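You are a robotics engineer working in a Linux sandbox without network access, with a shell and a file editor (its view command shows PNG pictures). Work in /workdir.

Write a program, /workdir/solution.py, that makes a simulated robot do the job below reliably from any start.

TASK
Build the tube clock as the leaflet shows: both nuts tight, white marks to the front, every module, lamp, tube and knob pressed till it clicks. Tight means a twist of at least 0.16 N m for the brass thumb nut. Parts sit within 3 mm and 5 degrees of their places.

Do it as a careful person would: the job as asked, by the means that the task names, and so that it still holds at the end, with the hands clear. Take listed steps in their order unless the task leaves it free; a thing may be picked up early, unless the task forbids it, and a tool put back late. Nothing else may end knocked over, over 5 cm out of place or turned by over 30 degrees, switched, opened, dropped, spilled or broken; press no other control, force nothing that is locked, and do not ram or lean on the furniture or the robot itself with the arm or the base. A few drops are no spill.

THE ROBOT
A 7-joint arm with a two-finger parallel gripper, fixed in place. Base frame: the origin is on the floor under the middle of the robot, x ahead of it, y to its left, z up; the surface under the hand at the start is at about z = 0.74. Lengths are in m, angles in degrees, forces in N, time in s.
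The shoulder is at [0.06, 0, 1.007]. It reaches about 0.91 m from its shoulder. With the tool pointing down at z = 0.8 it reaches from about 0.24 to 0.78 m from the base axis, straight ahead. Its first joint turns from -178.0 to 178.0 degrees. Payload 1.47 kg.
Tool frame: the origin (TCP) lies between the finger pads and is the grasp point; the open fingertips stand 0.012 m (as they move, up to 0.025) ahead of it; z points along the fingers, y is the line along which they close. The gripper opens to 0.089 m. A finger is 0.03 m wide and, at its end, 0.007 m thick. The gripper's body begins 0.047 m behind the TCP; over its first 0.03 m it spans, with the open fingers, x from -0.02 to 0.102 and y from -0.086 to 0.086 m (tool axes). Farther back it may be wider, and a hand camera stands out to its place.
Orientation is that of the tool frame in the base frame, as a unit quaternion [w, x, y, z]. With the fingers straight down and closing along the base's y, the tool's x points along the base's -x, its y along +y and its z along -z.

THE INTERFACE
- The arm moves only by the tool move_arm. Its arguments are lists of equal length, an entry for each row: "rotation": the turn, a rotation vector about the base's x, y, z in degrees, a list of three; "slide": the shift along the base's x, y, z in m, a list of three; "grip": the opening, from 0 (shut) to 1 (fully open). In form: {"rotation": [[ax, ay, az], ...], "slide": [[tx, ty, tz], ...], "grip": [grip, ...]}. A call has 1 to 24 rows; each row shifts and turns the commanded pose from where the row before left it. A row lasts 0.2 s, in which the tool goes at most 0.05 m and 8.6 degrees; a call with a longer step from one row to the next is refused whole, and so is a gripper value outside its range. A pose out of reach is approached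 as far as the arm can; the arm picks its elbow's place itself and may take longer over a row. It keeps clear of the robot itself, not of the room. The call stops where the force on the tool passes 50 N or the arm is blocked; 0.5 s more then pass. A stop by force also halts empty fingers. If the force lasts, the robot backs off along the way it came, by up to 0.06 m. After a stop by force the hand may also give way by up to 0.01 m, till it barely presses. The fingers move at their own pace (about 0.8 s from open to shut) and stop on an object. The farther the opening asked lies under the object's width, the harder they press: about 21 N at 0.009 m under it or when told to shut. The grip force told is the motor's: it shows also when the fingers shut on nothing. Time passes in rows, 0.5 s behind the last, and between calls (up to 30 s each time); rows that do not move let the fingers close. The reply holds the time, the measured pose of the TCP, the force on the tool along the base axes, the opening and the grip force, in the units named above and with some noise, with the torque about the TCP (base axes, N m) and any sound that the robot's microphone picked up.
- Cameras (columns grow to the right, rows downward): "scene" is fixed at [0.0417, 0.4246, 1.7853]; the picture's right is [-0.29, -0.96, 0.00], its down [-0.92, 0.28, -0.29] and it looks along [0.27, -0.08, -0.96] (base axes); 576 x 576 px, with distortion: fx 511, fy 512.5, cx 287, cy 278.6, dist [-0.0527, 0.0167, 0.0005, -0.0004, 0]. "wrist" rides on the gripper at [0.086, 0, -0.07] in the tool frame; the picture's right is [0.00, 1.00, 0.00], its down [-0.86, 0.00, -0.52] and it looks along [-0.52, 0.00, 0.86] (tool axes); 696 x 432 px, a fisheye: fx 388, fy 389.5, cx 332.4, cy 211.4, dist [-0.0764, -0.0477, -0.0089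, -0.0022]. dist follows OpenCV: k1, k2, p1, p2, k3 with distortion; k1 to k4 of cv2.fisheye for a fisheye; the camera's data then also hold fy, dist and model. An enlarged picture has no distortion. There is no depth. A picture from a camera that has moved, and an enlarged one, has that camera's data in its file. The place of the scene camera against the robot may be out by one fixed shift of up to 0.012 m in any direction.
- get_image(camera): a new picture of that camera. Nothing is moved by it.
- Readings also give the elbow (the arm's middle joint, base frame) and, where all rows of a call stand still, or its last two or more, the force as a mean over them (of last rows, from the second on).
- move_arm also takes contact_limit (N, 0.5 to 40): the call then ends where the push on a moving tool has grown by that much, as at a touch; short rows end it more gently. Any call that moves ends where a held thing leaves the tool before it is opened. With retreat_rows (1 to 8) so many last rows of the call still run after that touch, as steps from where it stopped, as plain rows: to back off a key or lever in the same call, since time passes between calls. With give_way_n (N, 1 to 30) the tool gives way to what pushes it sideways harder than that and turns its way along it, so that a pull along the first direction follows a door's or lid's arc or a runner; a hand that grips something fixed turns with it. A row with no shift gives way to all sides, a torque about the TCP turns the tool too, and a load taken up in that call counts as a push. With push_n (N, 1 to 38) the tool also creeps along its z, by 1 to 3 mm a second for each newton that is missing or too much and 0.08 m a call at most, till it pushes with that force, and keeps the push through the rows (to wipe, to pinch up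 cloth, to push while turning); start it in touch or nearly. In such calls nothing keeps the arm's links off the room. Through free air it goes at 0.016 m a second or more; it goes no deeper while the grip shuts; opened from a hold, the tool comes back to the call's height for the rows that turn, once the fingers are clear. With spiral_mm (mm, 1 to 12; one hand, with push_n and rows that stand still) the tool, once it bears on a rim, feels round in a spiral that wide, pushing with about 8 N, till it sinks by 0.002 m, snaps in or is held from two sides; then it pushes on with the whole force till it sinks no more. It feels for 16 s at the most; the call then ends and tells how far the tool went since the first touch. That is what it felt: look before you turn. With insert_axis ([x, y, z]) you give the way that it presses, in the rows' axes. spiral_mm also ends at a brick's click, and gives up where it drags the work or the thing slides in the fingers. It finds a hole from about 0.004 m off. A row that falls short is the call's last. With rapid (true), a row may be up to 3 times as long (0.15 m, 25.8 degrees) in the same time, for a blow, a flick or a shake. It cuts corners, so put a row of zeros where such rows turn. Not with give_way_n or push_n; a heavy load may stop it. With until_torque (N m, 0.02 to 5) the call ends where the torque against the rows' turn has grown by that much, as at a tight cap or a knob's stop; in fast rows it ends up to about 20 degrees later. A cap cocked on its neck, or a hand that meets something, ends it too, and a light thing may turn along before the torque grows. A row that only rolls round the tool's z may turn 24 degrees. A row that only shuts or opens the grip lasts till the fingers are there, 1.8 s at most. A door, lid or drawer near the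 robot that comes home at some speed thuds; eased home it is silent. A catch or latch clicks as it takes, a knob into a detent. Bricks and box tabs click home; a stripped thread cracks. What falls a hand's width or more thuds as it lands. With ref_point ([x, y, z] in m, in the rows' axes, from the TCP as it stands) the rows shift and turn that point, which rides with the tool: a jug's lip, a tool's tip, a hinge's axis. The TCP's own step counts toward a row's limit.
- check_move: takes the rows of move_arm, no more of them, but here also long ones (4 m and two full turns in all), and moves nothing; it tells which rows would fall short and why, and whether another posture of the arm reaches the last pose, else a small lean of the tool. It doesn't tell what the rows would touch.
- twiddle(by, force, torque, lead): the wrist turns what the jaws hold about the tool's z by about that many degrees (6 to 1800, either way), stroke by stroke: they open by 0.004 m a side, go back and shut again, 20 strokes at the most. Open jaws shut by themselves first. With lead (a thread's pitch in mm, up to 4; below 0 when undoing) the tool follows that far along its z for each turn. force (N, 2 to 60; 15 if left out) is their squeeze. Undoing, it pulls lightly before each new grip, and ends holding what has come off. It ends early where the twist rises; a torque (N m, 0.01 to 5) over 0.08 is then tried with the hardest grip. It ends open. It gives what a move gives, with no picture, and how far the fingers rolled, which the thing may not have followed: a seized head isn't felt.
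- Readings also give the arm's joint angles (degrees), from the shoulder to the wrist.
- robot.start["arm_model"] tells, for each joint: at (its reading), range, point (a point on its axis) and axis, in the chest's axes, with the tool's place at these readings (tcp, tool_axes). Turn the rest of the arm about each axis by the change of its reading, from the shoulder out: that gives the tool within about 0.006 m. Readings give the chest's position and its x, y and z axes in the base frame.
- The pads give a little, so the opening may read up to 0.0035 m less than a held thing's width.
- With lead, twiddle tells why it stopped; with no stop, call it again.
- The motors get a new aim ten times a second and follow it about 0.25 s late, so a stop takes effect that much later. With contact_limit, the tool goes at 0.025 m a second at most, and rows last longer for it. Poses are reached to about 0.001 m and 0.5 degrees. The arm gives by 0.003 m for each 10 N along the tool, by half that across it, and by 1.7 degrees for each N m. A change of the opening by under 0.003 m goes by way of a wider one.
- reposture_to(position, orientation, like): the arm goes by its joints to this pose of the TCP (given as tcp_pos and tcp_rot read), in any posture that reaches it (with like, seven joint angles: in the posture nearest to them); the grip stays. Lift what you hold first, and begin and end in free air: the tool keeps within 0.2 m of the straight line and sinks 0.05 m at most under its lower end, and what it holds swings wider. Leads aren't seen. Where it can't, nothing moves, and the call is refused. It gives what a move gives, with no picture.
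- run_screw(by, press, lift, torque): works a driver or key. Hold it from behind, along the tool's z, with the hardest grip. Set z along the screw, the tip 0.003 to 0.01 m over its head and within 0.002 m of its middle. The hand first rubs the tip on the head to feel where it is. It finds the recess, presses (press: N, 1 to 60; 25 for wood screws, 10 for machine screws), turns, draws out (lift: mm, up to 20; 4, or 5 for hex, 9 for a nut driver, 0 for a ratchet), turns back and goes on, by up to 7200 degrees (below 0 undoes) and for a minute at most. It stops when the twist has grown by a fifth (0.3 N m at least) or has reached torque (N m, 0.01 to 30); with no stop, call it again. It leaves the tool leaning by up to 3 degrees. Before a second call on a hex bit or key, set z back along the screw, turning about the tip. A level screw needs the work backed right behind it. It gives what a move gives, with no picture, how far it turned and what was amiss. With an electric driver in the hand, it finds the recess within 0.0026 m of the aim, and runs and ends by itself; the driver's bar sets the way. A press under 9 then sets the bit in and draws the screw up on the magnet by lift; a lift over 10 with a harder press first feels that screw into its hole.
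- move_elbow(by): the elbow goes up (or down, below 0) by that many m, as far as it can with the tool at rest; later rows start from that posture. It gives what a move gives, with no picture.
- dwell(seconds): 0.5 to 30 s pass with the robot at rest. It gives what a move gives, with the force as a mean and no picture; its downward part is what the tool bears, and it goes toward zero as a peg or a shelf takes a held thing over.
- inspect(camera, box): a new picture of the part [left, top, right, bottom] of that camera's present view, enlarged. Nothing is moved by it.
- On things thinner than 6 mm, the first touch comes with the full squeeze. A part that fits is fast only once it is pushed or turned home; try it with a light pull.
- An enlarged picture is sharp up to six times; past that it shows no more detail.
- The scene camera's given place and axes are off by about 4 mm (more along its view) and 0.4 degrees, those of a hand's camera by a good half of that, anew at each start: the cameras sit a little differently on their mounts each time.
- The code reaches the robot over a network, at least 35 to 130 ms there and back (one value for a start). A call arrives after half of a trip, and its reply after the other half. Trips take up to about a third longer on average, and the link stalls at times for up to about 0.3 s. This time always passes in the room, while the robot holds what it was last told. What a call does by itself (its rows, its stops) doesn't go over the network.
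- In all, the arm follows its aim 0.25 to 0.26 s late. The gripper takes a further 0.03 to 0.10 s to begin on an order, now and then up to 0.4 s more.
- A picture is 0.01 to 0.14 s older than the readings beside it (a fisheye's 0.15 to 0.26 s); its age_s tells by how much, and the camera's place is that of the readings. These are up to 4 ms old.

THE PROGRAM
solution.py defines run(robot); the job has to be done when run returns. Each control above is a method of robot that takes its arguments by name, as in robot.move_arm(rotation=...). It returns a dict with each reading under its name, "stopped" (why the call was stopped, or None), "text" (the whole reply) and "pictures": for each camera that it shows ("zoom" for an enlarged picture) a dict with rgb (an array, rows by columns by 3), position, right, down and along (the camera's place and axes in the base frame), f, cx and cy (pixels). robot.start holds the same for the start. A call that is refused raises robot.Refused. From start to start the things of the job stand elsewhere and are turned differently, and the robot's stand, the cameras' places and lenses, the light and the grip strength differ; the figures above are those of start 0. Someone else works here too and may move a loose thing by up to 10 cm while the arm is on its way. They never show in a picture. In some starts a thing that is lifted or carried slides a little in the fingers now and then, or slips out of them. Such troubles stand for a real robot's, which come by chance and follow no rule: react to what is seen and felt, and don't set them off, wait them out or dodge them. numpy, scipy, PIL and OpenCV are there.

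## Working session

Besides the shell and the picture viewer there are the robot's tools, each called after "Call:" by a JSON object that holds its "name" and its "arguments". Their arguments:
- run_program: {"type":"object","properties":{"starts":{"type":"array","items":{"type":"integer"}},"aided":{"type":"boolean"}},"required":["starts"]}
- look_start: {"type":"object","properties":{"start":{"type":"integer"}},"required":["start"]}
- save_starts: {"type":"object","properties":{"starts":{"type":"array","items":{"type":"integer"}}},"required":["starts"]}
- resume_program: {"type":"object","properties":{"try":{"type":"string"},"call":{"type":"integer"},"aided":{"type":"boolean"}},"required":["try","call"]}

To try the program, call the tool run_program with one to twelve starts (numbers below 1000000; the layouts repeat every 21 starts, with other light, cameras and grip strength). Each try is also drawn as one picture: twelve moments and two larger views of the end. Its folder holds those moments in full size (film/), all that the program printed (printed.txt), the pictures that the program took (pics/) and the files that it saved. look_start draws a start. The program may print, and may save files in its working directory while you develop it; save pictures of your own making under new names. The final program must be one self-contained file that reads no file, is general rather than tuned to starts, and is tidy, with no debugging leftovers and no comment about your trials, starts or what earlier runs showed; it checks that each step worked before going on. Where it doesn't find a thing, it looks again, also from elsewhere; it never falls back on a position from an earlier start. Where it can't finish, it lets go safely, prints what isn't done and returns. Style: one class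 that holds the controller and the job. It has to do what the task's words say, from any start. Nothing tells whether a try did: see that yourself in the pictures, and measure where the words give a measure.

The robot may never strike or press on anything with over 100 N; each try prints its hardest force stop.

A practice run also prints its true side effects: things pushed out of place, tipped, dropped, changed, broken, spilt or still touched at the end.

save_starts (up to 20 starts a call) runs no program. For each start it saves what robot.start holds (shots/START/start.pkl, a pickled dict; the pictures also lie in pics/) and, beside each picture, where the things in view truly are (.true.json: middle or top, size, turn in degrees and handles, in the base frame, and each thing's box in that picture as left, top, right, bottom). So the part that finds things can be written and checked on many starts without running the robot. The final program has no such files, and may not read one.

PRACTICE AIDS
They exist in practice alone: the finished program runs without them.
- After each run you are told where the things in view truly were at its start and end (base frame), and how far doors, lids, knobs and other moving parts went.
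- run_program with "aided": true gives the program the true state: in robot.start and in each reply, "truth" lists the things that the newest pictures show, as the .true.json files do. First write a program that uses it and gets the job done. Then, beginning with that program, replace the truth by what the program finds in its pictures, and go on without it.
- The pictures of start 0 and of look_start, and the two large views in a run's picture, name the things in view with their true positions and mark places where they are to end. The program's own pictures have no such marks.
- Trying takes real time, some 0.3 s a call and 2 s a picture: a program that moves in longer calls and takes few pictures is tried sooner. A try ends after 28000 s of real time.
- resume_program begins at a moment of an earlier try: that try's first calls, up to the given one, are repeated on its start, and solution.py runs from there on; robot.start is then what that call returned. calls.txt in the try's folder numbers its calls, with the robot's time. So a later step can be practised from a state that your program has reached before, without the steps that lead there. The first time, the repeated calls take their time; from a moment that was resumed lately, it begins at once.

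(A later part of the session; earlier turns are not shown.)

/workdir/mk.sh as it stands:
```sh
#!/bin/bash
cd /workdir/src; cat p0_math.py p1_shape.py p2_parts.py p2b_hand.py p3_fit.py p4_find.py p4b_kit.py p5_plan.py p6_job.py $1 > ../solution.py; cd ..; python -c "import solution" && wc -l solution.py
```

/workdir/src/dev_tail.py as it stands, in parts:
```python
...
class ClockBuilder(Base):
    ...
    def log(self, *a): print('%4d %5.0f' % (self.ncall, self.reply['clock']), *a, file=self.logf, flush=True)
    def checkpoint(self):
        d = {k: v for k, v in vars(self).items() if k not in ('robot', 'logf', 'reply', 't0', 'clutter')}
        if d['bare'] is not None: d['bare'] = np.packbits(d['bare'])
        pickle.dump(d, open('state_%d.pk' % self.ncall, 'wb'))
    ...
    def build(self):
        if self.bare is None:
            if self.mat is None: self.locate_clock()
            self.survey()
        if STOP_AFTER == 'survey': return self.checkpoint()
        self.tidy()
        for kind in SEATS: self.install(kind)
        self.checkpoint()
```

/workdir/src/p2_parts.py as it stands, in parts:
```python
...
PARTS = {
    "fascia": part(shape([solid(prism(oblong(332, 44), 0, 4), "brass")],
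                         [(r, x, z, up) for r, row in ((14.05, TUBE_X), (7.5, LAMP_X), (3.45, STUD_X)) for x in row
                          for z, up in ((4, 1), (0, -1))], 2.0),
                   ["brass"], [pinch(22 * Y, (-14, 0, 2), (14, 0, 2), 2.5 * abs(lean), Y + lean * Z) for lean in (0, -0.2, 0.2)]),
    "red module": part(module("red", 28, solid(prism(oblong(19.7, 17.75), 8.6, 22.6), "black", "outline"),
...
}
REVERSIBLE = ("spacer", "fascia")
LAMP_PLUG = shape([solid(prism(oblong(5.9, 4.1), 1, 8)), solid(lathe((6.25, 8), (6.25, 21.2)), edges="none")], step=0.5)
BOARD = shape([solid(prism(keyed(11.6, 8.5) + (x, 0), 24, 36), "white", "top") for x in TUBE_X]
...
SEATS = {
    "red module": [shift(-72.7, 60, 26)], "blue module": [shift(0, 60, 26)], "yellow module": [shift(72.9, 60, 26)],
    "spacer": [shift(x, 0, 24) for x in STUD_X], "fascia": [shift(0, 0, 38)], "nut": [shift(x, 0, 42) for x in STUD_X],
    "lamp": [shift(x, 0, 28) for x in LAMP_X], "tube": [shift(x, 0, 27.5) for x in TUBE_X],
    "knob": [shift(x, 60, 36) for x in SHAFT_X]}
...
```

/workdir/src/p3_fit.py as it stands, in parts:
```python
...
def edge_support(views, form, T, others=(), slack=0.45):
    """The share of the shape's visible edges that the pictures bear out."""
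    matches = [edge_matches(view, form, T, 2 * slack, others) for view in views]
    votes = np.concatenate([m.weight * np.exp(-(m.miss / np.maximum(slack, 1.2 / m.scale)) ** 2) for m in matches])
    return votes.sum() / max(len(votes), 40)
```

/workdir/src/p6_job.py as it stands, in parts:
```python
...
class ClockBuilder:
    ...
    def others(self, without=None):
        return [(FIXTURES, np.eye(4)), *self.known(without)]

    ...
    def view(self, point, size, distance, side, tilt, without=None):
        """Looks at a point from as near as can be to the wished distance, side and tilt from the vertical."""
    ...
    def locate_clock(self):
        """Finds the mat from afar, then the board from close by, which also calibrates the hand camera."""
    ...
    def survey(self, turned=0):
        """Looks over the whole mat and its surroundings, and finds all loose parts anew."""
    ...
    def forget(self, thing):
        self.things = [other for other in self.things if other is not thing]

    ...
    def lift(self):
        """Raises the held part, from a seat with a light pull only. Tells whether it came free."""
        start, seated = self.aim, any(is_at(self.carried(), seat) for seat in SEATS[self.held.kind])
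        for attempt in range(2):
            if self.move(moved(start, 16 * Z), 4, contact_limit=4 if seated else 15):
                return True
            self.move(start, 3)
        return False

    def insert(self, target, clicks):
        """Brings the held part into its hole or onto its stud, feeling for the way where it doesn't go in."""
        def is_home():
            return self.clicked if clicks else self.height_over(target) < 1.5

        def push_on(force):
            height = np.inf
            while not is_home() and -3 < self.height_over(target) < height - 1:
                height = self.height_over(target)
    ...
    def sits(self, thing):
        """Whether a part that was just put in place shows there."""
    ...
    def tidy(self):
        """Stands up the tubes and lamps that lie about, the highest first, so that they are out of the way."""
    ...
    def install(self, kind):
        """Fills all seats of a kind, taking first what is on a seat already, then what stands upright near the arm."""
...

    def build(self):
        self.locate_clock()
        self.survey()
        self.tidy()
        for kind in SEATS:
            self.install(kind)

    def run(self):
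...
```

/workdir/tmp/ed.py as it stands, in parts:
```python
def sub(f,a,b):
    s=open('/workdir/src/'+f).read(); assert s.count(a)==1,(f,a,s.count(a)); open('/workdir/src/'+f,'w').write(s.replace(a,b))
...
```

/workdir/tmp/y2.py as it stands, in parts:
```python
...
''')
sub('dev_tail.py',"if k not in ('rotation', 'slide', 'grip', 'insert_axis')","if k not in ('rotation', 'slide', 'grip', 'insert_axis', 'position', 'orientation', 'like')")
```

```bash
cd /workdir; cat src/p4b_kit.py src/p5_plan.py
```

```text
# ---------------------------------------------------------------------------
# Finding the kit.
# ---------------------------------------------------------------------------
MAT_HEIGHT = 752.0


def camera_of(picture):
    axes = Rotation.from_matrix(np.array([picture["right"], picture["down"], picture["along"]]).T).as_matrix()
    return pose(1000 * np.array(picture["position"]), axes)


def lens_of(picture):
    matrix = [[picture["f"], 0, picture["cx"]], [0, picture["fy"], picture["cy"]], [0, 0, 1]]
    return np.zeros(3), np.zeros(3), np.array(matrix, float), np.array(picture["dist"], float)


def find_mat(picture):
    """The kit's frame, by the blue mat with the table's wood around it in a scene picture."""
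    step, half = 8, 64
    grid = level(np.mgrid[-600:1200:step, -1200:1200:step].reshape(2, -1).T, MAT_HEIGHT)
    ahead = apply(inv(camera_of(picture)), grid)
    pixels = cv2.projectPoints(ahead, *lens_of(picture))[0].reshape(1800 // step, -1, 2)
    tints = tints_of(sample(cv2.GaussianBlur(picture["rgb"], (0, 0), 1), pixels, cv2.BORDER_CONSTANT), 0.3)
    seen = (ahead[:, 2] > length(ahead[:, :2])).reshape(pixels.shape[:2])
    around = np.dstack([*np.mgrid[-half:half + 1, -half:half + 1] * step, np.zeros((2 * half + 1,) * 2)])
    finds = []
    for cast in (-0.5, -0.3, -0.1, 0.1):
        mat, wood = (seen * likeness((tints - (cast, 0.25, 0.3)) * (0.9, 0.6, 1), colour) for colour in ("mat", "wood"))
        for yaw in range(0, 180, 2):
            beyond = np.max(np.abs(apply(turn(Z, -yaw), around)[..., :2]) - np.ptp(MAT, axis=0) / 2, axis=-1)
            merit = sum(cv2.filter2D(np.float32(votes), -1, np.float32(zone / zone.sum()), borderType=cv2.BORDER_CONSTANT)
                        for votes, zone in ((mat - 0.5 * wood, beyond < 0), (0.4 * wood, (beyond > 0) & (beyond < 40))))
            middle = grid[np.argmax(merit)]
            finds.append((merit.max(), pose(middle) @ turn(Z, yaw + 180 * (middle @ turn(Z, yaw)[:3, 1] < 0))))
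    return max(finds, key=lambda find: find[0])[1] @ shift(*-MAT.mean(0))


def poses_about(reach, step, yaws):
    """A grid of level poses around the origin."""
    shifts = np.arange(-reach, reach + step / 2, step)
    x, y, yaw = np.reshape(np.meshgrid(shifts, shifts, yaws), (3, -1))
    return pose(np.c_[x, y, 0 * x]) @ turn(Z, yaw)


def find_board(view):
    """Where the white sockets and the coloured headers show, as a correction of the kit's frame."""
    poses, merit = poses_about(45, 1.5, np.arange(-4.0, 5)), 0
    for colour in ("white", "red", "blue", "yellow"):
        rims = np.vstack([apply(pose(body.middle), (body.corners - body.middle) * (0.9, 0.85, 1))
                          for body in BOARD.solids if body.colour == colour])
        rims = rims[rims[:, 2] > 30]
        rims = np.vstack([rims, (rims + np.roll(rims, 1, axis=0)) / 2]) if colour != "white" else rims
        like = cv2.GaussianBlur(likeness(view.tints, colour), (0, 0), 1.2)
        merit = merit + sample(like, on_map(view, rims, poses), cv2.BORDER_CONSTANT).mean(1)
    return poses[np.argmax(merit)]


def align_board(view):
    """The pose at which the board's edges lie on those of this one view."""
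    poses = poses_about(16, 1, np.arange(-2.5, 3, 0.5))
    points, _, normals = edge_samples(view, BOARD, np.eye(4))
    some = np.linspace(0, len(points) - 1, min(len(points), 120)).astype(int)
    x, y = normals[some].T
    grain = sample(view.grain, on_map(view, points[some], poses), cv2.BORDER_CONSTANT)
    T = poses[np.argmax(grain[..., 0] @ (y * y - x * x) - grain[..., 1] @ (2 * x * y))]
    return fit([view], BOARD, T, shift(0, 25, 35), np.full(6, 0.3), (), (2, 1.5, 1, 0.6))


def mat_colour(view):
    """The light that the mat sends back: it is the bluest of the large things around the clock."""
    points = level(np.mgrid[-250:250:6, -140:160:6].reshape(2, -1).T, 0)
    points = points[in_sight(view, points, [(FIXTURES, np.eye(4))])]
    light = light_of(sample(view.image, project(view, points)))
    light = light[np.argsort((light[:, 0] + 0.02) / (light[:, 2] + 0.001))]
    return np.median(light[len(light) // 10:len(light) // 2], axis=0)


def corrected(view, kit, eye):
    """A view's camera in the kit's frame, given how far the hand camera is off on its mount."""
    return inv(kit) @ view.mount @ eye @ inv(view.mount) @ view.told


def calibrate(views, kit):
    """The kit's frame and the hand camera's correction with which the board fits all views at once."""
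    def place(x):
        frame, eye = kit @ nudge([*x[:3], 0, 0, x[3]]), nudge(x[4:])
        for view in views:
            view.camera = corrected(view, frame, eye)
        return frame, eye

    def residual(x):
        place(x)
        return np.concatenate([misses(view, match, np.eye(4)) for view, match in zip(views, matches)])

    x = np.zeros(10)
    place(x)
    matches = [edge_matches(view, BOARD, align_board(view), 0.8) for view in views]
    for span in (16, 6, 2, 1.5, 0.8, 0.5):
        x = solve(residual, np.concatenate([match.weight for match in matches]), x, np.full(10, 0.1), 0.6 * span)
        place(x)
        if span <= 2:
            matches = [edge_matches(view, BOARD, np.eye(4), span) for view in views]
    return place(x)


# ---------------------------------------------------------------------------
# Reach and grasps.
# ---------------------------------------------------------------------------
def posture(tools, shoulder):
    """For tool poses (z up), with the elbow high: the end joints' angles, how stretched the arm is, and if it is at ease."""
    def corner(a, b, across):
        return np.degrees(np.arccos(np.clip((a ** 2 + b ** 2 - across ** 2) / (2 * a * b), -1, 1)))

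    def around(axis, a, b):
        return np.degrees(np.arctan2(np.sum(np.cross(a, b) * axis, axis=-1), np.sum(a * b, axis=-1)))

    upper_arm, forearm, bend, offset, hand = 297.7, 351.1, 12.75, 76.0, 246.8
    ahead = tools[..., :3, 2]
    flange = tools[..., :3, 3] - hand * ahead - shoulder
    outward = unit(flange * (1, 1, 0))
    for _ in range(5):
        wrist = flange - offset * outward
        span, radial = length(wrist), unit(wrist * (1, 1, 0))
        slope = np.radians(angle_between(wrist, Z) + corner(span, forearm, upper_arm) + bend)[..., None]
        along = radial * np.sin(slope) + Z * np.cos(slope)
        outward = unit(along - ahead * np.sum(along * ahead, axis=-1, keepdims=True))
    roll, pitch = around(along, np.cross(Z, radial), np.cross(along, ahead)), angle_between(along, ahead)
    last = around(ahead, outward, tools[..., :3, 0])
    at_ease = ((span > 230) & (span < 640) & (length(wrist[..., :2]) > 150) & (np.abs(roll) < 115)
               & (pitch > 14) & (pitch < 140) & (np.abs(last) < 160))
    return Record(first=heading(wrist), last=last, stretch=np.maximum(span - 625, 0), at_ease=at_ease)


def lean_of(tools):
    return angle_between(tools[..., :3, 2], -Z)


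@functools.cache
def grasps_of(kind, index):
    """The tool poses, in a part's frame, that hold it by one of its pinches, and how poor each hold is."""
    part = PARTS[kind]
    grip = part.grips[index]
    reach, span = finger_reach(grip.width), length(grip.ends[1] - grip.ends[0])
    endwise = abs(grip.closing[2]) > 0.9
    side = unit(np.cross(grip.closing, -X if endwise else -Z))
    facing = pose(axes=np.array([side, grip.closing, np.cross(side, grip.closing)]).T)
    facings = facing @ turn(Y, np.arange(-180, 180, 7.5))
    anchors = np.linspace(*grip.ends, 5) if span > 8 else grip.ends.mean(0, keepdims=True)
    depths = (1, 2.2, 3.5, 5, 7, 9.5) + (12,) * (kind == "fascia")
    pads = [(-across, 0, depth - reach) for across in (0, -6, 6, -12, 12) for depth in depths]
    grasps = (pose(anchors)[:, None, None] @ facings[:, None] @ pose(pads)).reshape(-1, 4, 4)
    lines = apply(inv(grasps), dots(*grip.ends, span / 20)[None] + np.array([grip.across, -grip.across])[:, None, None])
    x, depth = lines[..., 0], reach - lines[..., 2]
    touch = np.clip(np.min([15.5 - np.abs(x), depth, 39 - depth], axis=0) / 3.5, 0, 1)
    hold = np.minimum(touch.mean(2).min(0) * span / min(span, 24), 1)
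    off_centre = np.abs(np.sum(x * touch, axis=(0, 2))) / (touch.sum(axis=(0, 2)) + 1e-6)
    cost = 3 * (1 - hold) + 0.04 * off_centre + 0.004 * depth.max(axis=(0, 2)) + grip.cost
    if kind == "fascia":  # A thin plate needs pad below it, to slide on.
        cost += 0.15 * np.maximum(12 - depth.min(axis=(0, 2)), 0)
    keep, jaws = hold > 0.22, fingers(round(grip.width) + 7, round(grip.width) + 14)
    points = np.vstack([part.probes[:, :3], part.rims[:, :3]])
    for some in np.array_split(np.flatnonzero(keep), 30):
        local = apply(inv(grasps[some]), points)
        keep[some] = ~np.any([inside(body, local, margin).any(1)
                              for form, margin in ((PALM, 4), (jaws, 2.5)) for body in form.solids], axis=0)
    if endwise or not part.is_round:
        return (grasps[keep] @ turn(Z, [0, 180])[:, None]).reshape(-1, 4, 4), np.tile(cost[keep], 2)
    spins = np.arange(0, 360, 15)
    on_edges = (kind == "tube") & (spins % 30 == 0)  # A tube has twelve sides, and keeps its turn best between two flats.
    return (turn(Z, spins)[:, None] @ grasps[keep]).reshape(-1, 4, 4), np.add.outer(0.9 * on_edges, cost[keep]).ravel()


def roll_of(part, T):
    """The turn about its axis that makes the flats of a lying round part stand upright."""
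    return turn(Z, (heading(T[2, :2]) + 15) * (part.is_round and 6 < tilt_of(T) < 174))


def strain_of(tools, shoulder, most_lean, most_slant=0.3):
    """How awkward tool poses are for taking or leaving a part; infinite where they won't do."""
    lean, strain = lean_of(tools), np.full(tools.shape[:-2], np.inf)
    fair = (lean <= most_lean) & (np.abs(tools[..., 2, 1]) < most_slant)
    low, high = posture(tools[fair], shoulder), posture(moved(tools[fair], 45 * Z), shoulder)
    strain[fair] = np.where(low.at_ease & high.at_ease, lean[fair] / 40 + (lean[fair] / 50) ** 2
                            + 2 * np.abs(tools[fair][:, 2, 1]) + 0.25 * (low.last / 150) ** 2 + high.stretch / 12, np.inf)
    return strain


def way_out(tool):
    """The direction nearest to upward in which the open fingers slide off a part."""
    return unit(Z - tool[..., :3, 1] * tool[..., 2:3, 1])


def crowding_of(tools, relief, width, gap):
    """How close the hand comes to the relief, opening from a width by a gap on each side; infinite if it touches."""
    points = hand_points(round(width), min(round(width + 2 * gap), WIDEST))
    room = headroom(relief, points[points[:, 2] > finger_reach(width + 2 * gap) - 3], tools)
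    for rise in (0, 25):
        free = room > 0.8
        room[free] = np.minimum(room[free], headroom(relief, points, moved(tools[free], rise * way_out(tools[free]))))
    return np.where(room > 0.8, 0.4 * np.maximum(3 - room, 0), np.inf)


def cheapest(costs, best, count):
    """Yields batches of flat indices by rising cost, as long as they may beat the best so far."""
    order = np.argsort(costs, axis=None)[:np.isfinite(costs).sum()]
    for start in range(0, len(order), count):
        if costs.flat[order[start]] < best.cost - 0.05:
            yield order[start:start + count]


def best_move(kind, T, targets, costs, relief, shoulder, most_lean):
    """The best grasp for taking a part from the pose T to any of the targets, or None."""
    best, most_slant = Record(cost=np.inf), 0.3 if PARTS[kind].is_round else 0.6
    for index, grip in enumerate(PARTS[kind].grips):
        grasps, own = grasps_of(kind, index)
        own = own + strain_of(T @ grasps, shoulder, 56, most_slant)
        if most_lean < 5:
            own[length(grasps[:, :2, 3]) > 0.5] = np.inf
        if kind == "lamp" and len(targets) == 1:  # Its socket has no key, so the camera has to see its mark.
            own += np.clip(np.abs(wrap(heading(grasps[:, :3, 0]) + 90)) - 30, 0, 45) ** 2 / 400
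        for gap, extra in ((6.5, 0), (3.5, 0.5)):
            for chosen in cheapest(own + extra + costs.min(), best, 400):
                taking = own[chosen] + extra + crowding_of(T @ grasps[chosen], relief, grip.width, gap)
                lean = angle_between(-targets[:, None, 2, :3], grasps[chosen, :3, 2])
                both = np.where(lean <= most_lean, taking + costs[:, None], np.inf)
                for pairs in itertools.islice(cheapest(both + lean / 40 + (lean / 50) ** 2, best, 500), 12):
                    t, g = np.unravel_index(pairs, both.shape)
                    tools = targets[t] @ grasps[chosen[g]]
                    cost = both[t, g] + strain_of(tools, shoulder, most_lean, most_slant)
                    cost[cost < best.cost] += crowding_of(tools[cost < best.cost], relief, grip.width, gap)
                    k = np.argmin(cost)
                    if cost[k] < best.cost:
                        vars(best).update(cost=cost[k], grip=grip, gap=gap, grasp=grasps[chosen[g[k]]], target=targets[t[k]])
    return best if np.isfinite(best.cost) else None


def free_spots(relief, shoulder, radius):
    """A few places on the mat with that much room around them, in easy reach; the roomiest first."""
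    room = cv2.distanceTransform(np.uint8(relief == 0), cv2.DIST_L2, 5)
    open_air = cv2.distanceTransform(np.uint8(relief < 30), cv2.DIST_L2, 5)
    merit = np.minimum(room, radius + 25) + np.minimum(open_air, 100) / 3 - np.abs(length(CELLS - shoulder[:2]) - 470) / 12
    merit[room < min(radius + 4, 0.9 * room.max())] = -np.inf
    spots = []
    while len(spots) < 3 and np.isfinite(merit.max()):
        spots.append(np.r_[CELLS[np.unravel_index(np.argmax(merit), merit.shape)], 0.0])
        merit[length(CELLS - spots[-1][:2]) < 90] = -np.inf
    return spots


def is_screened(point, eyes, relief):
    """Whether the relief stands between a point and each of the eyes."""
    rays = point + unit(eyes - point)[..., None, :] * np.arange(20, 180, 4)[:, None]
    return np.any(rays[..., 2] < height_under(relief, rays), axis=-1)


def viewpoint(point, distance, side, tilt, relief, shoulder):
    """The tool pose nearest to the wished one that is in reach and in free air, and from which the point shows."""
    turned, tilted, farther, rolled = np.array(list(itertools.product(
        (0, 15, -15, 30, -30, 50, -50, 75, -75, 110, -110, 150, -150), (0, -8, 8, -18, 18), (1, 1.25, 1.6), (0, 30, -30, 65, -65)))).T
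    cameras = pose(point) @ turn(Z, side + turned) @ turn(Y, tilt + tilted) @ pose(np.outer(distance * farther, Z))
    tools = cameras @ turn(Z, rolled - 90) @ DOWN @ turn(X, -5) @ inv(MOUNT)
    cost = (np.abs(turned) / 20 + np.abs(tilted) / 8 + 5 * farther + np.abs(rolled) / 40
            + 4 * is_screened(point, cameras[:, :3, 3], relief))
    arm, room = posture(tools, shoulder), widened(relief, 12)
    for k in np.argsort(cost + arm.stretch / 8):
        if arm.at_ease[k] and headroom(room, hand_points(round(WIDEST), round(WIDEST)), tools[k]) > 22:
            return tools[k]
    return None


def line(start, goal, step, roll=0.0):
    """Poses from just after the start to the goal, a row apart. The tool rolls by about the given angle."""
    lean, way = swing(start[:3, 2], goal[:3, 2]), (goal - start)[:3, 3]
    roll += wrap(turn_of(inv(lean @ start) @ goal)[2] - roll)
    shares = np.linspace(0, 1, int(max(length(way) / step, (length(turn_of(lean)) + abs(roll)) / 8.2)) + 2)[1:]
    return pose(start[:3, 3] + np.outer(shares, way), (turn(turn_of(lean), shares) @ start @ turn(Z, roll * shares))[:, :3, :3])


def route(start, goal, last_joint, shoulder):
    """Poses from the start to the goal along which the arm stays at ease and its last joint within range."""
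    def leg(a, b, last):
        here, there = posture(a, shoulder), posture(b, shoulder)
        return line(a, b, 45, there.last - (last + wrap(here.last - last)) - wrap(there.first - here.first))

    path = leg(start, goal, last_joint)
    if not posture(path, shoulder).at_ease[2:-2].all():
        middle = (start + goal)[:3, 3] / 2 - shoulder
        middle[:2] *= np.clip(length(middle[:2]), 380, 580) / length(middle[:2])
        last = np.clip((last_joint + posture(goal, shoulder).last) / 2, -140, 140)
        via = pose(shoulder + middle) @ turn(Z, heading(middle) - last) @ DOWN
        path = [*leg(start, via, last_joint), *leg(via, goal, last)]
    return np.array([start, *path])
```

```bash
cd /workdir; cat tmp/ed.py; cat tmp/su.py; cat tmp/lg.sh; for n in 100 110 120 125 130; do echo $n $(cat src/p*.py | awk -v n=$n 'length>n' | wc -l); done; which black ruff flake8 pyflakes pycodestyle; python --version; du -sh runs; df -h . | tail -1
```

```text
def sub(f,a,b):
    s=open('/workdir/src/'+f).read(); assert s.count(a)==1,(f,a,s.count(a)); open('/workdir/src/'+f,'w').write(s.replace(a,b))
def span(f,a,b,new):
    s=open('/workdir/src/'+f).read(); assert s.count(a)==1,(f,a,s.count(a)); i=s.index(a); j=s.index(b,i+1) if b else len(s)
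    open('/workdir/src/'+f,'w').write(s[:i]+new+s[j:])
import sys,re,glob
for run in sorted(sum([glob.glob('/workdir/runs/'+a+'*') for a in sys.argv[1:]],[])):
    L=open(run+'/log.txt').read().split('\n'); blocks=[[]]
    for l in L:
        if ' ATTEMPT ' in l or ' REVIEW' in l: blocks.append([])
        blocks[-1].append(l)
    print('==',run.split('/')[-1],'calls',L[-2].split()[0],'t',L[-2].split()[1])
    for b in blocks:
        head=b[0].split(); notes=[]; txt='\n'.join(b)
        plans=re.findall(r'PLAN \S+ cost (\S+) w (\d+).*lean (\d+) -> (\d+).* to .* tilt (\d+)',txt)
        first=[l for l in b if ' PLAN ' in l][:1]
        if first and 'none' in first[0]: notes.append('no direct plan')
        if plans and ' PICKED' in txt and float(plans[0][0])>3: notes.append('cost %s w%s lean %s>%s tilt %s'%plans[0])
        h=txt.count(' HOLD ')
        if h>1: notes.append('%d holds'%h)
        for m in re.findall(r'HOLD .* by \[(.*?)\] \[(.*?)\]',txt):
            d=[float(x) for x in m[0].split()]
            if max(map(abs,d))>1.8: notes.append('slid '+' '.join(m[0].split()))
        if 'NOT SEEN' in txt: notes.append('notseen x%d'%txt.count('NOT SEEN'))
        if 'SITS False' in txt: notes.append('SITS False')
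        if "'push_n': 18" in txt or re.search(r"contact_limit': 3.* w 0\.\d",txt): notes.append('press/shove')
        if 'reposture' in txt or 'repost' in txt: notes.append('reposture')
        if 'out of reach' in txt: notes.append('outreach x%d'%txt.count('out of reach'))
        if 'passed its limit' in txt: notes.append('FORCESTOP')
        if 'blocked' in txt: notes.append('blocked')
        if re.search("'heard': '(?!snap)",txt): notes.append('heard '+','.join(set(re.findall("'heard': '([^']*)",txt))))
        notes+=['RECOVER'+r for r in re.findall('RECOVER(.*)',txt)]
        if notes: print('  ',head[0],' '.join(head[3:5])[:16] if len(head)>4 else '','|','; '.join(notes))
#!/bin/bash
# lg.sh run from to [all]
awk -v a=$2 -v b=$3 '$1>=a && $1<=b' /workdir/runs/$1/log.txt | { if [ -z "$4" ]; then grep -v '^ *[0-9]* *[0-9]*    \.' ; else grep -v move_e | { if [ "$4" = q ]; then cat; else sed 's/ q \[[^]]*\]//'; fi; }; fi; } | sed -e 's/stopped in row \([0-9]*\): the force on the tool changed by as much as was asked[^[]* part/TOUCH\1 part/' -e "s/'contact_limit': /cl/" -e 's/  */ /g' | cut -c1-230
100 214
110 113
120 34
125 14
130 3
Python 3.13.15
3.6G	runs
/dev/vda        252G  5.1G   77G   7% /which: no black in (/usr/local/sbin:/usr/local/bin:/usr/sbin:/usr/bin:/sbin:/bin)
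which: no ruff in (/usr/local/sbin:/usr/local/bin:/usr/sbin:/usr/bin:/sbin:/bin)
which: no flake8 in (/usr/local/sbin:/usr/local/bin:/usr/sbin:/usr/bin:/sbin:/bin)
which: no pyflakes in (/usr/local/sbin:/usr/local/bin:/usr/sbin:/usr/bin:/sbin:/bin)
which: no pycodestyle in (/usr/local/sbin:/usr/local/bin:/usr/sbin:/usr/bin:/sbin:/bin)
```

```bash
cd /workdir; cat tmp/ld.py | head -60; ls runs; ls runs/032_start23 | head -20; cd tmp; python su.py 032 | cut -c1-220 | head -70
```

```text
import sys,time,pickle,os,glob; sys.path.insert(0,'/workdir')
os.chdir('/workdir/tmp')
from solution import *
def load(run,n):
    b=Base.__new__(Base); vars(b).update(pickle.load(open(f'/workdir/runs/{run}/state_{n}.pk','rb')))
    b.reply={'chest position':np.array([0,0,1.007])}
    if b.bare is not None:
        if b.bare.ndim==1: b.bare=np.unpackbits(b.bare)[:FLOOR.size].reshape(FLOOR.shape)>0
        b.note_clutter()
    return b
def relief_pic(b,rel=None,box=(-640,640,-400,440),s=1):
    rel=b.relief() if rel is None else rel
    im=cv2.applyColorMap(np.uint8(np.clip((rel+12)/150,0,1)**0.6*255),cv2.COLORMAP_TURBO)
    im=im[box[0]+640:box[1]+640,box[2]+400:box[3]+400].transpose(1,0,2)[::-1]
    im=cv2.resize(im,None,fx=s,fy=s,interpolation=cv2.INTER_NEAREST).copy()
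    for x in range(-600,601,100): cv2.putText(im,str(x),(int((x-box[0])*s)-12,12),0,.4,(255,255,255),1)
    for y in range(-400,401,100): cv2.putText(im,str(y),(0,int((box[3]-y)*s)+3),0,.4,(255,255,255),1)
    return im
def loadview(run,n,b=None):
    d=pickle.load(open(f'/workdir/runs/{run}/view_{n}.pk','rb'))
    ns=sorted(int(p.split('_')[-1][:-3]) for p in glob.glob(f'/workdir/runs/{run}/view_*.pk'))
    fs=sorted(glob.glob(f'/workdir/runs/{run}/pics/*_zoom.png'),key=lambda p:int(os.path.basename(p).split('_')[0]))
    f=fs[ns.index(n)-len(ns)]
    rgb=cv2.imread(f)[:,:,::-1].copy()
    v=Record(rgb=rgb,image=cv2.GaussianBlur(np.float32(rgb),(0,0),1),name=str(n),**d)
    v.hand=[(fingers(round(d['width']),round(d['width'])),d['tool'])]
    draw_maps(v,d['mat']); cover(v,[(PARTS[k],T) for k,T,w in d['things'] if not w])
    v.others=[(FIXTURES,np.eye(4))]+[(PARTS[k],T) for k,T,w in d['things'] if not w]
    return v
def overlay(v,items,size=450,crop=True,g=0.7,flip=True,pad=1.15):
    P=np.vstack([edge_samples(v,f,T)[1] for f,T in items]+[np.zeros((0,2))])
    im=(255*(v.rgb[:,:,::-1]/255.)**g).astype('u1')
    if crop and len(P): lo,hi=P.min(0),P.max(0); c=(lo+hi)/2; h=(hi-lo).max()/2*pad+5
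    else: c=np.array([348,348.]); h=348
    s=size/2/h; M=np.array([[s,0,size/2-s*c[0]],[0,s,size/2-s*c[1]]])
    if flip: M=np.array([[-s,0,size/2+s*c[0]],[0,-s,size/2+s*c[1]]])
    im=cv2.warpAffine(im,M,(size,size),flags=cv2.INTER_CUBIC)
    for p in P@M[:,:2].T+M[:,2]: cv2.circle(im,(int(p[0]*16),int(p[1]*16)),12,(255,0,255),-1,cv2.LINE_AA,4)
    cv2.putText(im,v.name,(4,14),0,.5,(0,255,0),1); return im
def sheet(ims,cols,out='/workdir/tmp/a.png'):
    ims=list(ims)
    while len(ims)%cols: ims.append(ims[0]*0)
    cv2.imwrite(out,np.vstack([np.hstack(ims[i:i+cols]) for i in range(0,len(ims),cols)]))
def rect(v,O,U,W,lo,hi,s,st=2,g=0.6):
    x,y=np.meshgrid(np.arange(lo[0],hi[0],1/s),np.arange(hi[1],lo[1],-1/s))
    uv=project(v,np.array(O)+x[...,None]*U+y[...,None]*W).astype('f4')
    im=cv2.remap(v.rgb,uv[...,0],uv[...,1],cv2.INTER_CUBIC)[:,:,::-1]; im=(255*(im/255.)**g).astype('u1'); o=im.copy()
    for a in range(-500,500,st):
        x=int(round((a-lo[0])*s)); y=int(round((hi[1]-a)*s))
        cv2.line(o,(x,0),(x,2000),(0,255,0),1); cv2.line(o,(0,y),(2000,y),(0,255,0),1)
    im=cv2.addWeighted(im,.82,o,.18,0)
    for a in range(-500,500,st*2):
        x=int(round((a-lo[0])*s)); y=int(round((hi[1]-a)*s))
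        cv2.putText(im,str(a),(x-8,10),0,.38,(255,0,255),1); cv2.putText(im,str(a),(0,y+3),0,.38,(255,0,255),1)
    return im
def pack(ims,out='/workdir/tmp/a.png'):
    H=max(i.shape[0] for i in ims); cv2.imwrite(out,np.hstack([np.pad(i,((0,H-i.shape[0]),(0,4),(0,0))) for i in ims]))
def sharpness(views,form,T):
    s=[]
    for v in views:
021_start0
021_start1
021_start2
021_start3
021_start4
021_start6
023_start2
023_start5
023_start6
023_start7
023_start8
025_start26
025_start28
025_start29
025_start30
025_start31
027_start11
027_start13
027_start14
027_start29
027_start31
027_start33
028_start11
028_start13
028_start16
028_start29
028_start31
028_start36
029_start31
030_start17
030_start18
030_start19
030_start37
030_start41
030_start49
031_start23
031_start37
031_start41
032_start23
032_start37
032_start41
032_start52
032_start56
032_start57
calls.txt
film
film.png
log.txt
pics
printed.txt
solution.py
state_107.pk
state_125.pk
state_13.pk
state_143.pk
state_161.pk
state_180.pk
state_195.pk
state_266.pk
state_342.pk
state_360.pk
state_378.pk
state_397.pk
state_414.pk
== 032_start23 calls 526 t 1119
   1 move_a 24 | outreach x3
   49 red module | outreach x2
   69 blue module | cost 3.46 w23 lean 15>15 tilt 0
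   88 yellow module | outreach x1
   143 fascia [ | no direct plan; press/shove
   161 fascia [ | cost 4.98 w44 lean 16>8 tilt 0
   180 nut [152. | outreach x1; RECOVER : the nut is no longer where it was
   195 nut [152. | outreach x1
   342 lamp [48. | outreach x1
   360 lamp [-48. | outreach x1
   431 tube [-114. | outreach x2
== 032_start37 calls 606 t 1313
   1 move_e 0 | outreach x6
   52 tube None | cost 28.65 w25 lean 7>7 tilt 90; outreach x1
   73 tube None | cost 6.73 w25 lean 30>60 tilt 0
   93 red module | outreach x1
   113 blue module | cost 3.86 w23 lean 15>15 tilt 0; outreach x1
   166 yellow module | no direct plan; cost 18.73 w44 lean 2>2 tilt 32; outreach x1
   187 yellow module | cost 4.84 w16 lean 32>0 tilt 0; slid 5.9 -0.1 -8.6; press/shove
   229 spacer [152. | no direct plan; cost 9.09 w14 lean 52>38 tilt 0; outreach x1
   443 lamp [-48. | outreach x1
   496 tube [-114. | outreach x1
   532 tube [-78. | outreach x1
== 032_start41 calls 610 t 1290
   1 move_a 24 | outreach x4
   50 tube None | cost 3.26 w25 lean 32>38 tilt 0; outreach x1
   70 lamp None | cost 28.26 w12 lean 8>0 tilt 90; reposture
   91 lamp None | cost 7.83 w12 lean 45>45 tilt 0
   110 red module | outreach x1
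   130 blue module | cost 3.46 w23 lean 15>15 tilt 0
   185 spacer [152. | RECOVER : the spacer has slipped
   205 spacer [152. | no direct plan; cost 29.35 w14 lean 0>0 tilt 90
   225 spacer [152. | no direct plan; cost 9.13 w14 lean 53>38 tilt 180
   514 tube [-114. | outreach x1
   532 tube [-78. | slid 0.6 -0.1 -2.6; outreach x1
== 032_start52 calls 562 t 1223
   1 move_e 0 | outreach x2
   48 red module | outreach x1
   68 blue module | cost 3.85 w23 lean 15>15 tilt 0
   87 yellow module | outreach x1
   123 spacer [152. | no direct plan; press/shove; outreach x1
   139 spacer [152. | no direct plan; cost 29.46 w14 lean 6>8 tilt 90
   157 spacer [152. | no direct plan; cost 9.08 w14 lean 53>38 tilt 180
   212 nut [152. | RECOVER : the nut has slipped
   391 lamp [-48. | outreach x1
   443 tube [-114. | outreach x1
   476 tube [-78. | outreach x1
   532 knob [-138. | RECOVER : the knob is no longer where it was
== 032_start56 calls 474 t 1020
   1 move_a 24 | outreach x3
   49 red module | cost 4.78 w20 lean 30>30 tilt 0
   66 blue module | cost 6.26 w23 lean 30>30 tilt 0; outreach x1
   119 spacer [152. | outreach x1
   311 lamp [-48. | outreach x1
   382 tube [-114. | outreach x1
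   400 tube [-78. | outreach x1
== 032_start57 calls 585 t 1256
   1 move_e 0 | outreach x7
   53 lamp None | outreach x1
   76 tube None | cost 5.64 w25 lean 37>53 tilt 0
   115 blue module | cost 4.08 w23 lean 22>23 tilt 0; outreach x1
   384 tube [114. | outreach x1
   435 tube [-114. | outreach x1
   453 tube [-78. | outreach x1
   471 tube [-18. | no direct plan; press/shove; outreach x1
   487 tube [-18. | cost 30.17 w75 lean 23>23 tilt 90
   507 tube [-18. | cost 5.26 w25 lean 23>68 tilt 0; outreach x3
```

```bash
cd /workdir/tmp; cat > e.py <<'EOF'
from ed import *
sub('p6_job.py','''    def build(self):
        self.locate_clock()
        self.survey()
        self.tidy()
        for kind in SEATS:
            self.install(kind)
''','''    def review(self):
        """Looks the clock over from its front; a part that has left its seat is forgotten. Tells if all are there."""
        views = [self.view(np.array([x, 25, 50.0]), 260, 330, -90, 35) for x in (80, -80)]
        for thing in self.things:
            if thing.kind not in CLAMPED and edge_support(views, PARTS[thing.kind], thing.T, self.others(thing), 0.8) < 0.25:
                if not self.sits(thing):
                    self.forget(thing)
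        return not any(map(self.open_seats, SEATS))

    def build(self):
        self.locate_clock()
        self.survey()
        self.tidy()
        for attempt in range(2):
            for kind in SEATS:
                self.install(kind)
            if self.review():
                return
''')
sub('p2_parts.py','''REVERSIBLE = ("spacer", "fascia")
''','''REVERSIBLE = CLAMPED = ("spacer", "fascia")
''')
sub('dev_tail.py','''        for kind in SEATS: self.install(kind)
        self.checkpoint()
''','''        for attempt in range(2):
            for kind in SEATS: self.install(kind)
            self.checkpoint()
            if self.review(): return
    def review(self):
        self.log('REVIEW'); keep = edge_support; sups = []
        def spy(*a):
            s = keep(*a)
            if a[-1] == 0.8 and len(a) == 5: sups.append('%s %.2f' % ([k for k in PARTS if PARTS[k] is a[1]][0][:4], s))
            return s
        globals()['edge_support'] = spy
        try: return super().review()
        finally: globals()['edge_support'] = keep; self.log(' SUPPORTS', *sups)
''')
EOF
python e.py; cd ..; ./mk.sh dev_tail.py; rm -rf runs/021_* runs/023_* runs/025_*
```

```text
1909 solution.py
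```

Call:
{"name": "run_program", "arguments": {"starts": [58,59,60,61,63,64], "aided": true}}

```text
start 58: the program ran to its end; ended at 1236 s after 566 calls; force stops 0; side effects: none; picture: runs/033_start58/film.png
truly, at the start (base frame, m): brass spacer middle [0.002, 0.562, 0.747], turned 136.0 degrees; brass spacer middle [0.394, 0.612, 0.759], turned -81.0 degrees; gold fascia middle [0.316, 0.344, 0.768], turned -45.0 degrees; brass thumb nut middle [0.495, 0.17, 0.76], turned -45.0 degrees; brass thumb nut middle [0.537, 0.127, 0.76], turned -45.0 degrees; digit tube middle [0.23, 0.612, 0.793], turned -45.0 degrees; digit tube middle [0.247, 0.685, 0.765], turned -45.0 degrees; digit tube middle [0.138, 0.704, 0.793], turned -95.0 degrees; digit tube middle [0.583, 0.258, 0.793], turned -25.0 degrees; digit tube middle [0.629, 0.212, 0.793], turned -115.0 degrees; digit tube middle [0.675, 0.166, 0.793], turned -45.0 degrees; colon lamp middle [0.088, 0.647, 0.787], turned -45.0 degrees; colon lamp middle [0.619, 0.117, 0.787], turned -45.0 degrees; red power module middle [0.29, 0.679, 0.768], turned -44.0 degrees; blue timer module middle [0.226, 0.743, 0.766], turned 44.0 degrees; yellow receiver module middle [0.675, 0.319, 0.762], turned -81.0 degrees
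truly, at the end (base frame, m): gold fascia middle [0.393, 0.422, 0.792], turned -45.0 degrees; brass thumb nut middle [0.502, 0.315, 0.802], turned 171.0 degrees; brass thumb nut middle [0.286, 0.529, 0.802], turned -141.0 degrees; digit tube middle [0.313, 0.502, 0.817], turned -45.0 degrees; digit tube middle [0.339, 0.477, 0.817], turned -45.0 degrees; digit tube middle [0.381, 0.435, 0.817], turned -45.0 degrees; digit tube middle [0.475, 0.342, 0.817], turned -44.0 degrees; digit tube middle [0.449, 0.367, 0.817], turned -45.0 degrees; digit tube middle [0.407, 0.409, 0.817], turned -45.0 degrees; colon lamp middle [0.36, 0.456, 0.811], turned -46.0 degrees; colon lamp middle [0.428, 0.388, 0.811], turned -44.0 degrees; red power module middle [0.385, 0.516, 0.79], turned -45.0 degrees; blue timer module middle [0.436, 0.464, 0.787], turned -45.0 degrees; yellow receiver module middle [0.487, 0.414, 0.788], turned -45.0 degrees; cream setting knob middle [0.534, 0.367, 0.797], turned -27.0 degrees; cream setting knob middle [0.338, 0.562, 0.797], turned -80.0 degrees
The clock is built.

start 59: the program ran to its end; ended at 994 s after 477 calls; force stops 0; side effects: none; picture: runs/033_start59/film.png
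truly, at the start (base frame, m): brass spacer middle [0.292, 0.678, 0.759], turned -77.0 degrees; brass spacer middle [0.171, 0.683, 0.759], turned -137.0 degrees; gold fascia middle [0.316, 0.274, 0.768], turned -45.0 degrees; brass thumb nut middle [0.495, 0.099, 0.76], turned -45.0 degrees; brass thumb nut middle [0.537, 0.057, 0.76], turned -45.0 degrees; digit tube middle [0.23, 0.541, 0.793], turned -45.0 degrees; digit tube middle [0.184, 0.587, 0.793], turned -10.0 degrees; digit tube middle [0.138, 0.633, 0.793], turned -95.0 degrees; digit tube middle [0.583, 0.187, 0.793], turned -25.0 degrees; digit tube middle [0.629, 0.142, 0.793], turned -115.0 degrees; digit tube middle [0.675, 0.096, 0.793], turned -45.0 degrees; colon lamp middle [0.088, 0.576, 0.787], turned -45.0 degrees; colon lamp middle [0.619, 0.046, 0.787], turned -45.0 degrees; red power module middle [0.29, 0.608, 0.768], turned -45.0 degrees; blue timer module middle [0.226, 0.672, 0.766], turned 45.0 degrees; yellow receiver module middle [0.65, 0.248, 0.767], turned -45.0 degrees
truly, at the end (base frame, m): gold fascia middle [0.393, 0.351, 0.792], turned -45.0 degrees; brass thumb nut middle [0.501, 0.244, 0.802], turned -138.0 degrees; brass thumb nut middle [0.286, 0.459, 0.802], turned -102.0 degrees; digit tube middle [0.313, 0.432, 0.817], turned -45.0 degrees; digit tube middle [0.338, 0.406, 0.817], turned -45.0 degrees; digit tube middle [0.381, 0.364, 0.817], turned -45.0 degrees; digit tube middle [0.474, 0.271, 0.817], turned -45.0 degrees; digit tube middle [0.448, 0.296, 0.817], turned -45.0 degrees; digit tube middle [0.406, 0.338, 0.817], turned -45.0 degrees; colon lamp middle [0.359, 0.385, 0.811], turned -46.0 degrees; colon lamp middle [0.427, 0.317, 0.811], turned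 -45.0 degrees; red power module middle [0.385, 0.445, 0.79], turned -45.0 degrees; blue timer module middle [0.436, 0.393, 0.787], turned -45.0 degrees; yellow receiver module middle [0.487, 0.343, 0.788], turned -44.0 degrees; cream setting knob middle [0.533, 0.296, 0.797], turned -84.0 degrees; cream setting knob middle [0.338, 0.491, 0.797], turned -168.0 degrees
The clock is built.

start 60: the program ran to its end; ended at 1070 s after 515 calls; force stops 0; side effects: none; picture: runs/033_start60/film.png
truly, at the start (base frame, m): brass spacer middle [0.025, 0.689, 0.759], turned -51.0 degrees; brass spacer middle [0.354, 0.624, 0.759], turned 136.0 degrees; gold fascia middle [0.245, 0.344, 0.768], turned -45.0 degrees; brass thumb nut middle [0.424, 0.17, 0.76], turned -45.0 degrees; brass thumb nut middle [0.467, 0.127, 0.76], turned -45.0 degrees; digit tube middle [0.159, 0.612, 0.793], turned -45.0 degrees; digit tube middle [0.113, 0.658, 0.793], turned -10.0 degrees; digit tube middle [0.067, 0.704, 0.793], turned -95.0 degrees; digit tube middle [0.513, 0.258, 0.793], turned -25.0 degrees; digit tube middle [0.559, 0.212, 0.793], turned -115.0 degrees; digit tube middle [0.605, 0.166, 0.793], turned -45.0 degrees; colon lamp middle [0.018, 0.647, 0.787], turned -45.0 degrees; colon lamp middle [0.548, 0.117, 0.787], turned -45.0 degrees; red power module middle [0.23, 0.692, 0.764], turned -45.0 degrees; blue timer module middle [0.155, 0.742, 0.766], turned 45.0 degrees; yellow receiver module middle [0.58, 0.318, 0.767], turned -45.0 degrees
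truly, at the end (base frame, m): gold fascia middle [0.323, 0.422, 0.792], turned -45.0 degrees; brass thumb nut middle [0.431, 0.315, 0.802], turned -151.0 degrees; brass thumb nut middle [0.215, 0.529, 0.802], turned -111.0 degrees; digit tube middle [0.242, 0.502, 0.817], turned -45.0 degrees; digit tube middle [0.268, 0.477, 0.817], turned -44.0 degrees; digit tube middle [0.31, 0.435, 0.817], turned -45.0 degrees; digit tube middle [0.404, 0.342, 0.817], turned -45.0 degrees; digit tube middle [0.378, 0.367, 0.817], turned -45.0 degrees; digit tube middle [0.336, 0.409, 0.817], turned -45.0 degrees; colon lamp middle [0.289, 0.456, 0.811], turned -46.0 degrees; colon lamp middle [0.357, 0.388, 0.811], turned -44.0 degrees; red power module middle [0.314, 0.515, 0.79], turned -45.0 degrees; blue timer module middle [0.365, 0.465, 0.787], turned -45.0 degrees; yellow receiver module middle [0.417, 0.414, 0.788], turned -45.0 degrees; cream setting knob middle [0.463, 0.367, 0.797], turned -154.0 degrees; cream setting knob middle [0.267, 0.562, 0.797], turned 14.0 degrees
The clock is built.

start 61: the program ran to its end; ended at 1155 s after 537 calls; force stops 0; side effects: none; picture: runs/033_start61/film.png
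truly, at the start (base frame, m): brass spacer middle [0.054, 0.499, 0.759], turned 21.0 degrees; brass spacer middle [-0.02, 0.608, 0.759], turned 108.0 degrees; gold fascia middle [0.281, 0.309, 0.768], turned -45.0 degrees; brass thumb nut middle [0.457, 0.111, 0.76], turned -136.0 degrees; brass thumb nut middle [0.502, 0.092, 0.76], turned -45.0 degrees; digit tube middle [0.194, 0.576, 0.793], turned -45.0 degrees; digit tube middle [0.105, 0.579, 0.765], turned -50.0 degrees; digit tube middle [0.102, 0.668, 0.793], turned -95.0 degrees; digit tube middle [0.548, 0.223, 0.793], turned -25.0 degrees; digit tube middle [0.594, 0.177, 0.793], turned -115.0 degrees; digit tube middle [0.64, 0.131, 0.793], turned -45.0 degrees; colon lamp middle [0.053, 0.612, 0.787], turned -45.0 degrees; colon lamp middle [0.583, 0.081, 0.787], turned -45.0 degrees; red power module middle [0.254, 0.644, 0.768], turned -45.0 degrees; blue timer module middle [0.191, 0.707, 0.766], turned 45.0 degrees; yellow receiver module middle [0.611, 0.26, 0.762], turned -26.0 degrees
truly, at the end (base frame, m): gold fascia middle [0.358, 0.387, 0.792], turned -45.0 degrees; brass thumb nut middle [0.466, 0.279, 0.802], turned 76.0 degrees; brass thumb nut middle [0.251, 0.494, 0.802], turned -71.0 degrees; digit tube middle [0.278, 0.467, 0.817], turned -44.0 degrees; digit tube middle [0.303, 0.442, 0.817], turned -45.0 degrees; digit tube middle [0.346, 0.399, 0.817], turned -45.0 degrees; digit tube middle [0.439, 0.306, 0.817], turned -45.0 degrees; digit tube middle [0.414, 0.331, 0.817], turned -45.0 degrees; digit tube middle [0.371, 0.374, 0.817], turned -45.0 degrees; colon lamp middle [0.325, 0.42, 0.811], turned -46.0 degrees; colon lamp middle [0.393, 0.353, 0.811], turned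 -44.0 degrees; red power module middle [0.35, 0.48, 0.79], turned -44.0 degrees; blue timer module middle [0.401, 0.429, 0.787], turned -46.0 degrees; yellow receiver module middle [0.452, 0.378, 0.788], turned -45.0 degrees; cream setting knob middle [0.499, 0.332, 0.797], turned -40.0 degrees; cream setting knob middle [0.303, 0.526, 0.797], turned -4.0 degrees
Trying again: the nut has slipped.
The clock is built.

start 63: the program ran to its end; ended at 1104 s after 526 calls; force stops 0; side effects: none; picture: runs/033_start63/film.png
truly, at the start (base frame, m): brass spacer middle [0.148, 0.54, 0.759], turned 58.0 degrees; brass spacer middle [0.292, 0.62, 0.759], turned -37.0 degrees; gold fascia middle [0.245, 0.344, 0.768], turned -45.0 degrees; brass thumb nut middle [0.424, 0.17, 0.76], turned -45.0 degrees; brass thumb nut middle [0.467, 0.127, 0.76], turned -45.0 degrees; digit tube middle [0.159, 0.612, 0.793], turned -45.0 degrees; digit tube middle [0.075, 0.61, 0.765], turned 135.0 degrees; digit tube middle [0.067, 0.704, 0.793], turned -95.0 degrees; digit tube middle [0.513, 0.258, 0.793], turned -25.0 degrees; digit tube middle [0.559, 0.212, 0.793], turned -115.0 degrees; digit tube middle [0.605, 0.166, 0.793], turned -45.0 degrees; colon lamp middle [0.018, 0.647, 0.787], turned -45.0 degrees; colon lamp middle [0.548, 0.117, 0.787], turned -45.0 degrees; red power module middle [0.219, 0.679, 0.768], turned -45.0 degrees; blue timer module middle [0.156, 0.742, 0.766], turned 45.0 degrees; yellow receiver module middle [0.581, 0.293, 0.762], turned 163.0 degrees
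truly, at the end (base frame, m): gold fascia middle [0.323, 0.422, 0.792], turned -45.0 degrees; brass thumb nut middle [0.43, 0.314, 0.802], turned -152.0 degrees; brass thumb nut middle [0.216, 0.53, 0.802], turned -104.0 degrees; digit tube middle [0.243, 0.503, 0.817], turned -45.0 degrees; digit tube middle [0.268, 0.477, 0.817], turned -45.0 degrees; digit tube middle [0.31, 0.435, 0.817], turned -45.0 degrees; digit tube middle [0.403, 0.341, 0.817], turned -45.0 degrees; digit tube middle [0.378, 0.367, 0.817], turned -45.0 degrees; digit tube middle [0.336, 0.409, 0.817], turned -45.0 degrees; colon lamp middle [0.289, 0.456, 0.811], turned -45.0 degrees; colon lamp middle [0.357, 0.388, 0.811], turned -44.0 degrees; red power module middle [0.314, 0.516, 0.789], turned -45.0 degrees; blue timer module middle [0.365, 0.465, 0.787], turned -45.0 degrees; yellow receiver module middle [0.416, 0.414, 0.788], turned -45.0 degrees; cream setting knob middle [0.268, 0.562, 0.797], turned 7.0 degrees; cream setting knob middle [0.463, 0.367, 0.797], turned 135.0 degrees
The clock is built.

start 64: the program ran to its end; ended at 1057 s after 505 calls; force stops 0; side effects: none; picture: runs/033_start64/film.png
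truly, at the start (base frame, m): brass spacer middle [0.873, -0.155, 0.747], turned 172.0 degrees; brass spacer middle [0.687, 0.142, 0.759], turned 179.0 degrees; gold fascia middle [0.415, -0.175, 0.768], turned -135.0 degrees; brass thumb nut middle [0.24, -0.354, 0.76], turned -135.0 degrees; brass thumb nut middle [0.198, -0.396, 0.76], turned -135.0 degrees; digit tube middle [0.682, -0.088, 0.793], turned -135.0 degrees; digit tube middle [0.728, -0.042, 0.793], turned -100.0 degrees; digit tube middle [0.774, 0.004, 0.793], turned 175.0 degrees; digit tube middle [0.329, -0.442, 0.793], turned -115.0 degrees; digit tube middle [0.283, -0.488, 0.793], turned 155.0 degrees; digit tube middle [0.237, -0.534, 0.793], turned -135.0 degrees; colon lamp middle [0.718, 0.053, 0.787], turned -135.0 degrees; colon lamp middle [0.187, -0.477, 0.787], turned -135.0 degrees; red power module middle [0.75, -0.148, 0.768], turned -135.0 degrees; blue timer module middle [0.816, -0.112, 0.761], turned 11.0 degrees; yellow receiver module middle [0.389, -0.509, 0.767], turned -135.0 degrees
truly, at the end (base frame, m): gold fascia middle [0.492, -0.253, 0.792], turned -135.0 degrees; brass thumb nut middle [0.385, -0.36, 0.802], turned 104.0 degrees; brass thumb nut middle [0.6, -0.145, 0.802], turned 159.0 degrees; digit tube middle [0.573, -0.172, 0.817], turned -135.0 degrees; digit tube middle [0.548, -0.197, 0.817], turned -135.0 degrees; digit tube middle [0.505, -0.24, 0.817], turned -134.0 degrees; digit tube middle [0.412, -0.334, 0.817], turned -134.0 degrees; digit tube middle [0.438, -0.308, 0.817], turned -135.0 degrees; digit tube middle [0.48, -0.265, 0.817], turned -135.0 degrees; colon lamp middle [0.526, -0.219, 0.811], turned -136.0 degrees; colon lamp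 middle [0.459, -0.287, 0.811], turned -134.0 degrees; red power module middle [0.586, -0.244, 0.79], turned -134.0 degrees; blue timer module middle [0.536, -0.295, 0.788], turned -134.0 degrees; yellow receiver module middle [0.484, -0.346, 0.788], turned -135.0 degrees; cream setting knob middle [0.438, -0.393, 0.797], turned -112.0 degrees; cream setting knob middle [0.632, -0.197, 0.797], turned -105.0 degrees
The clock is built.
```

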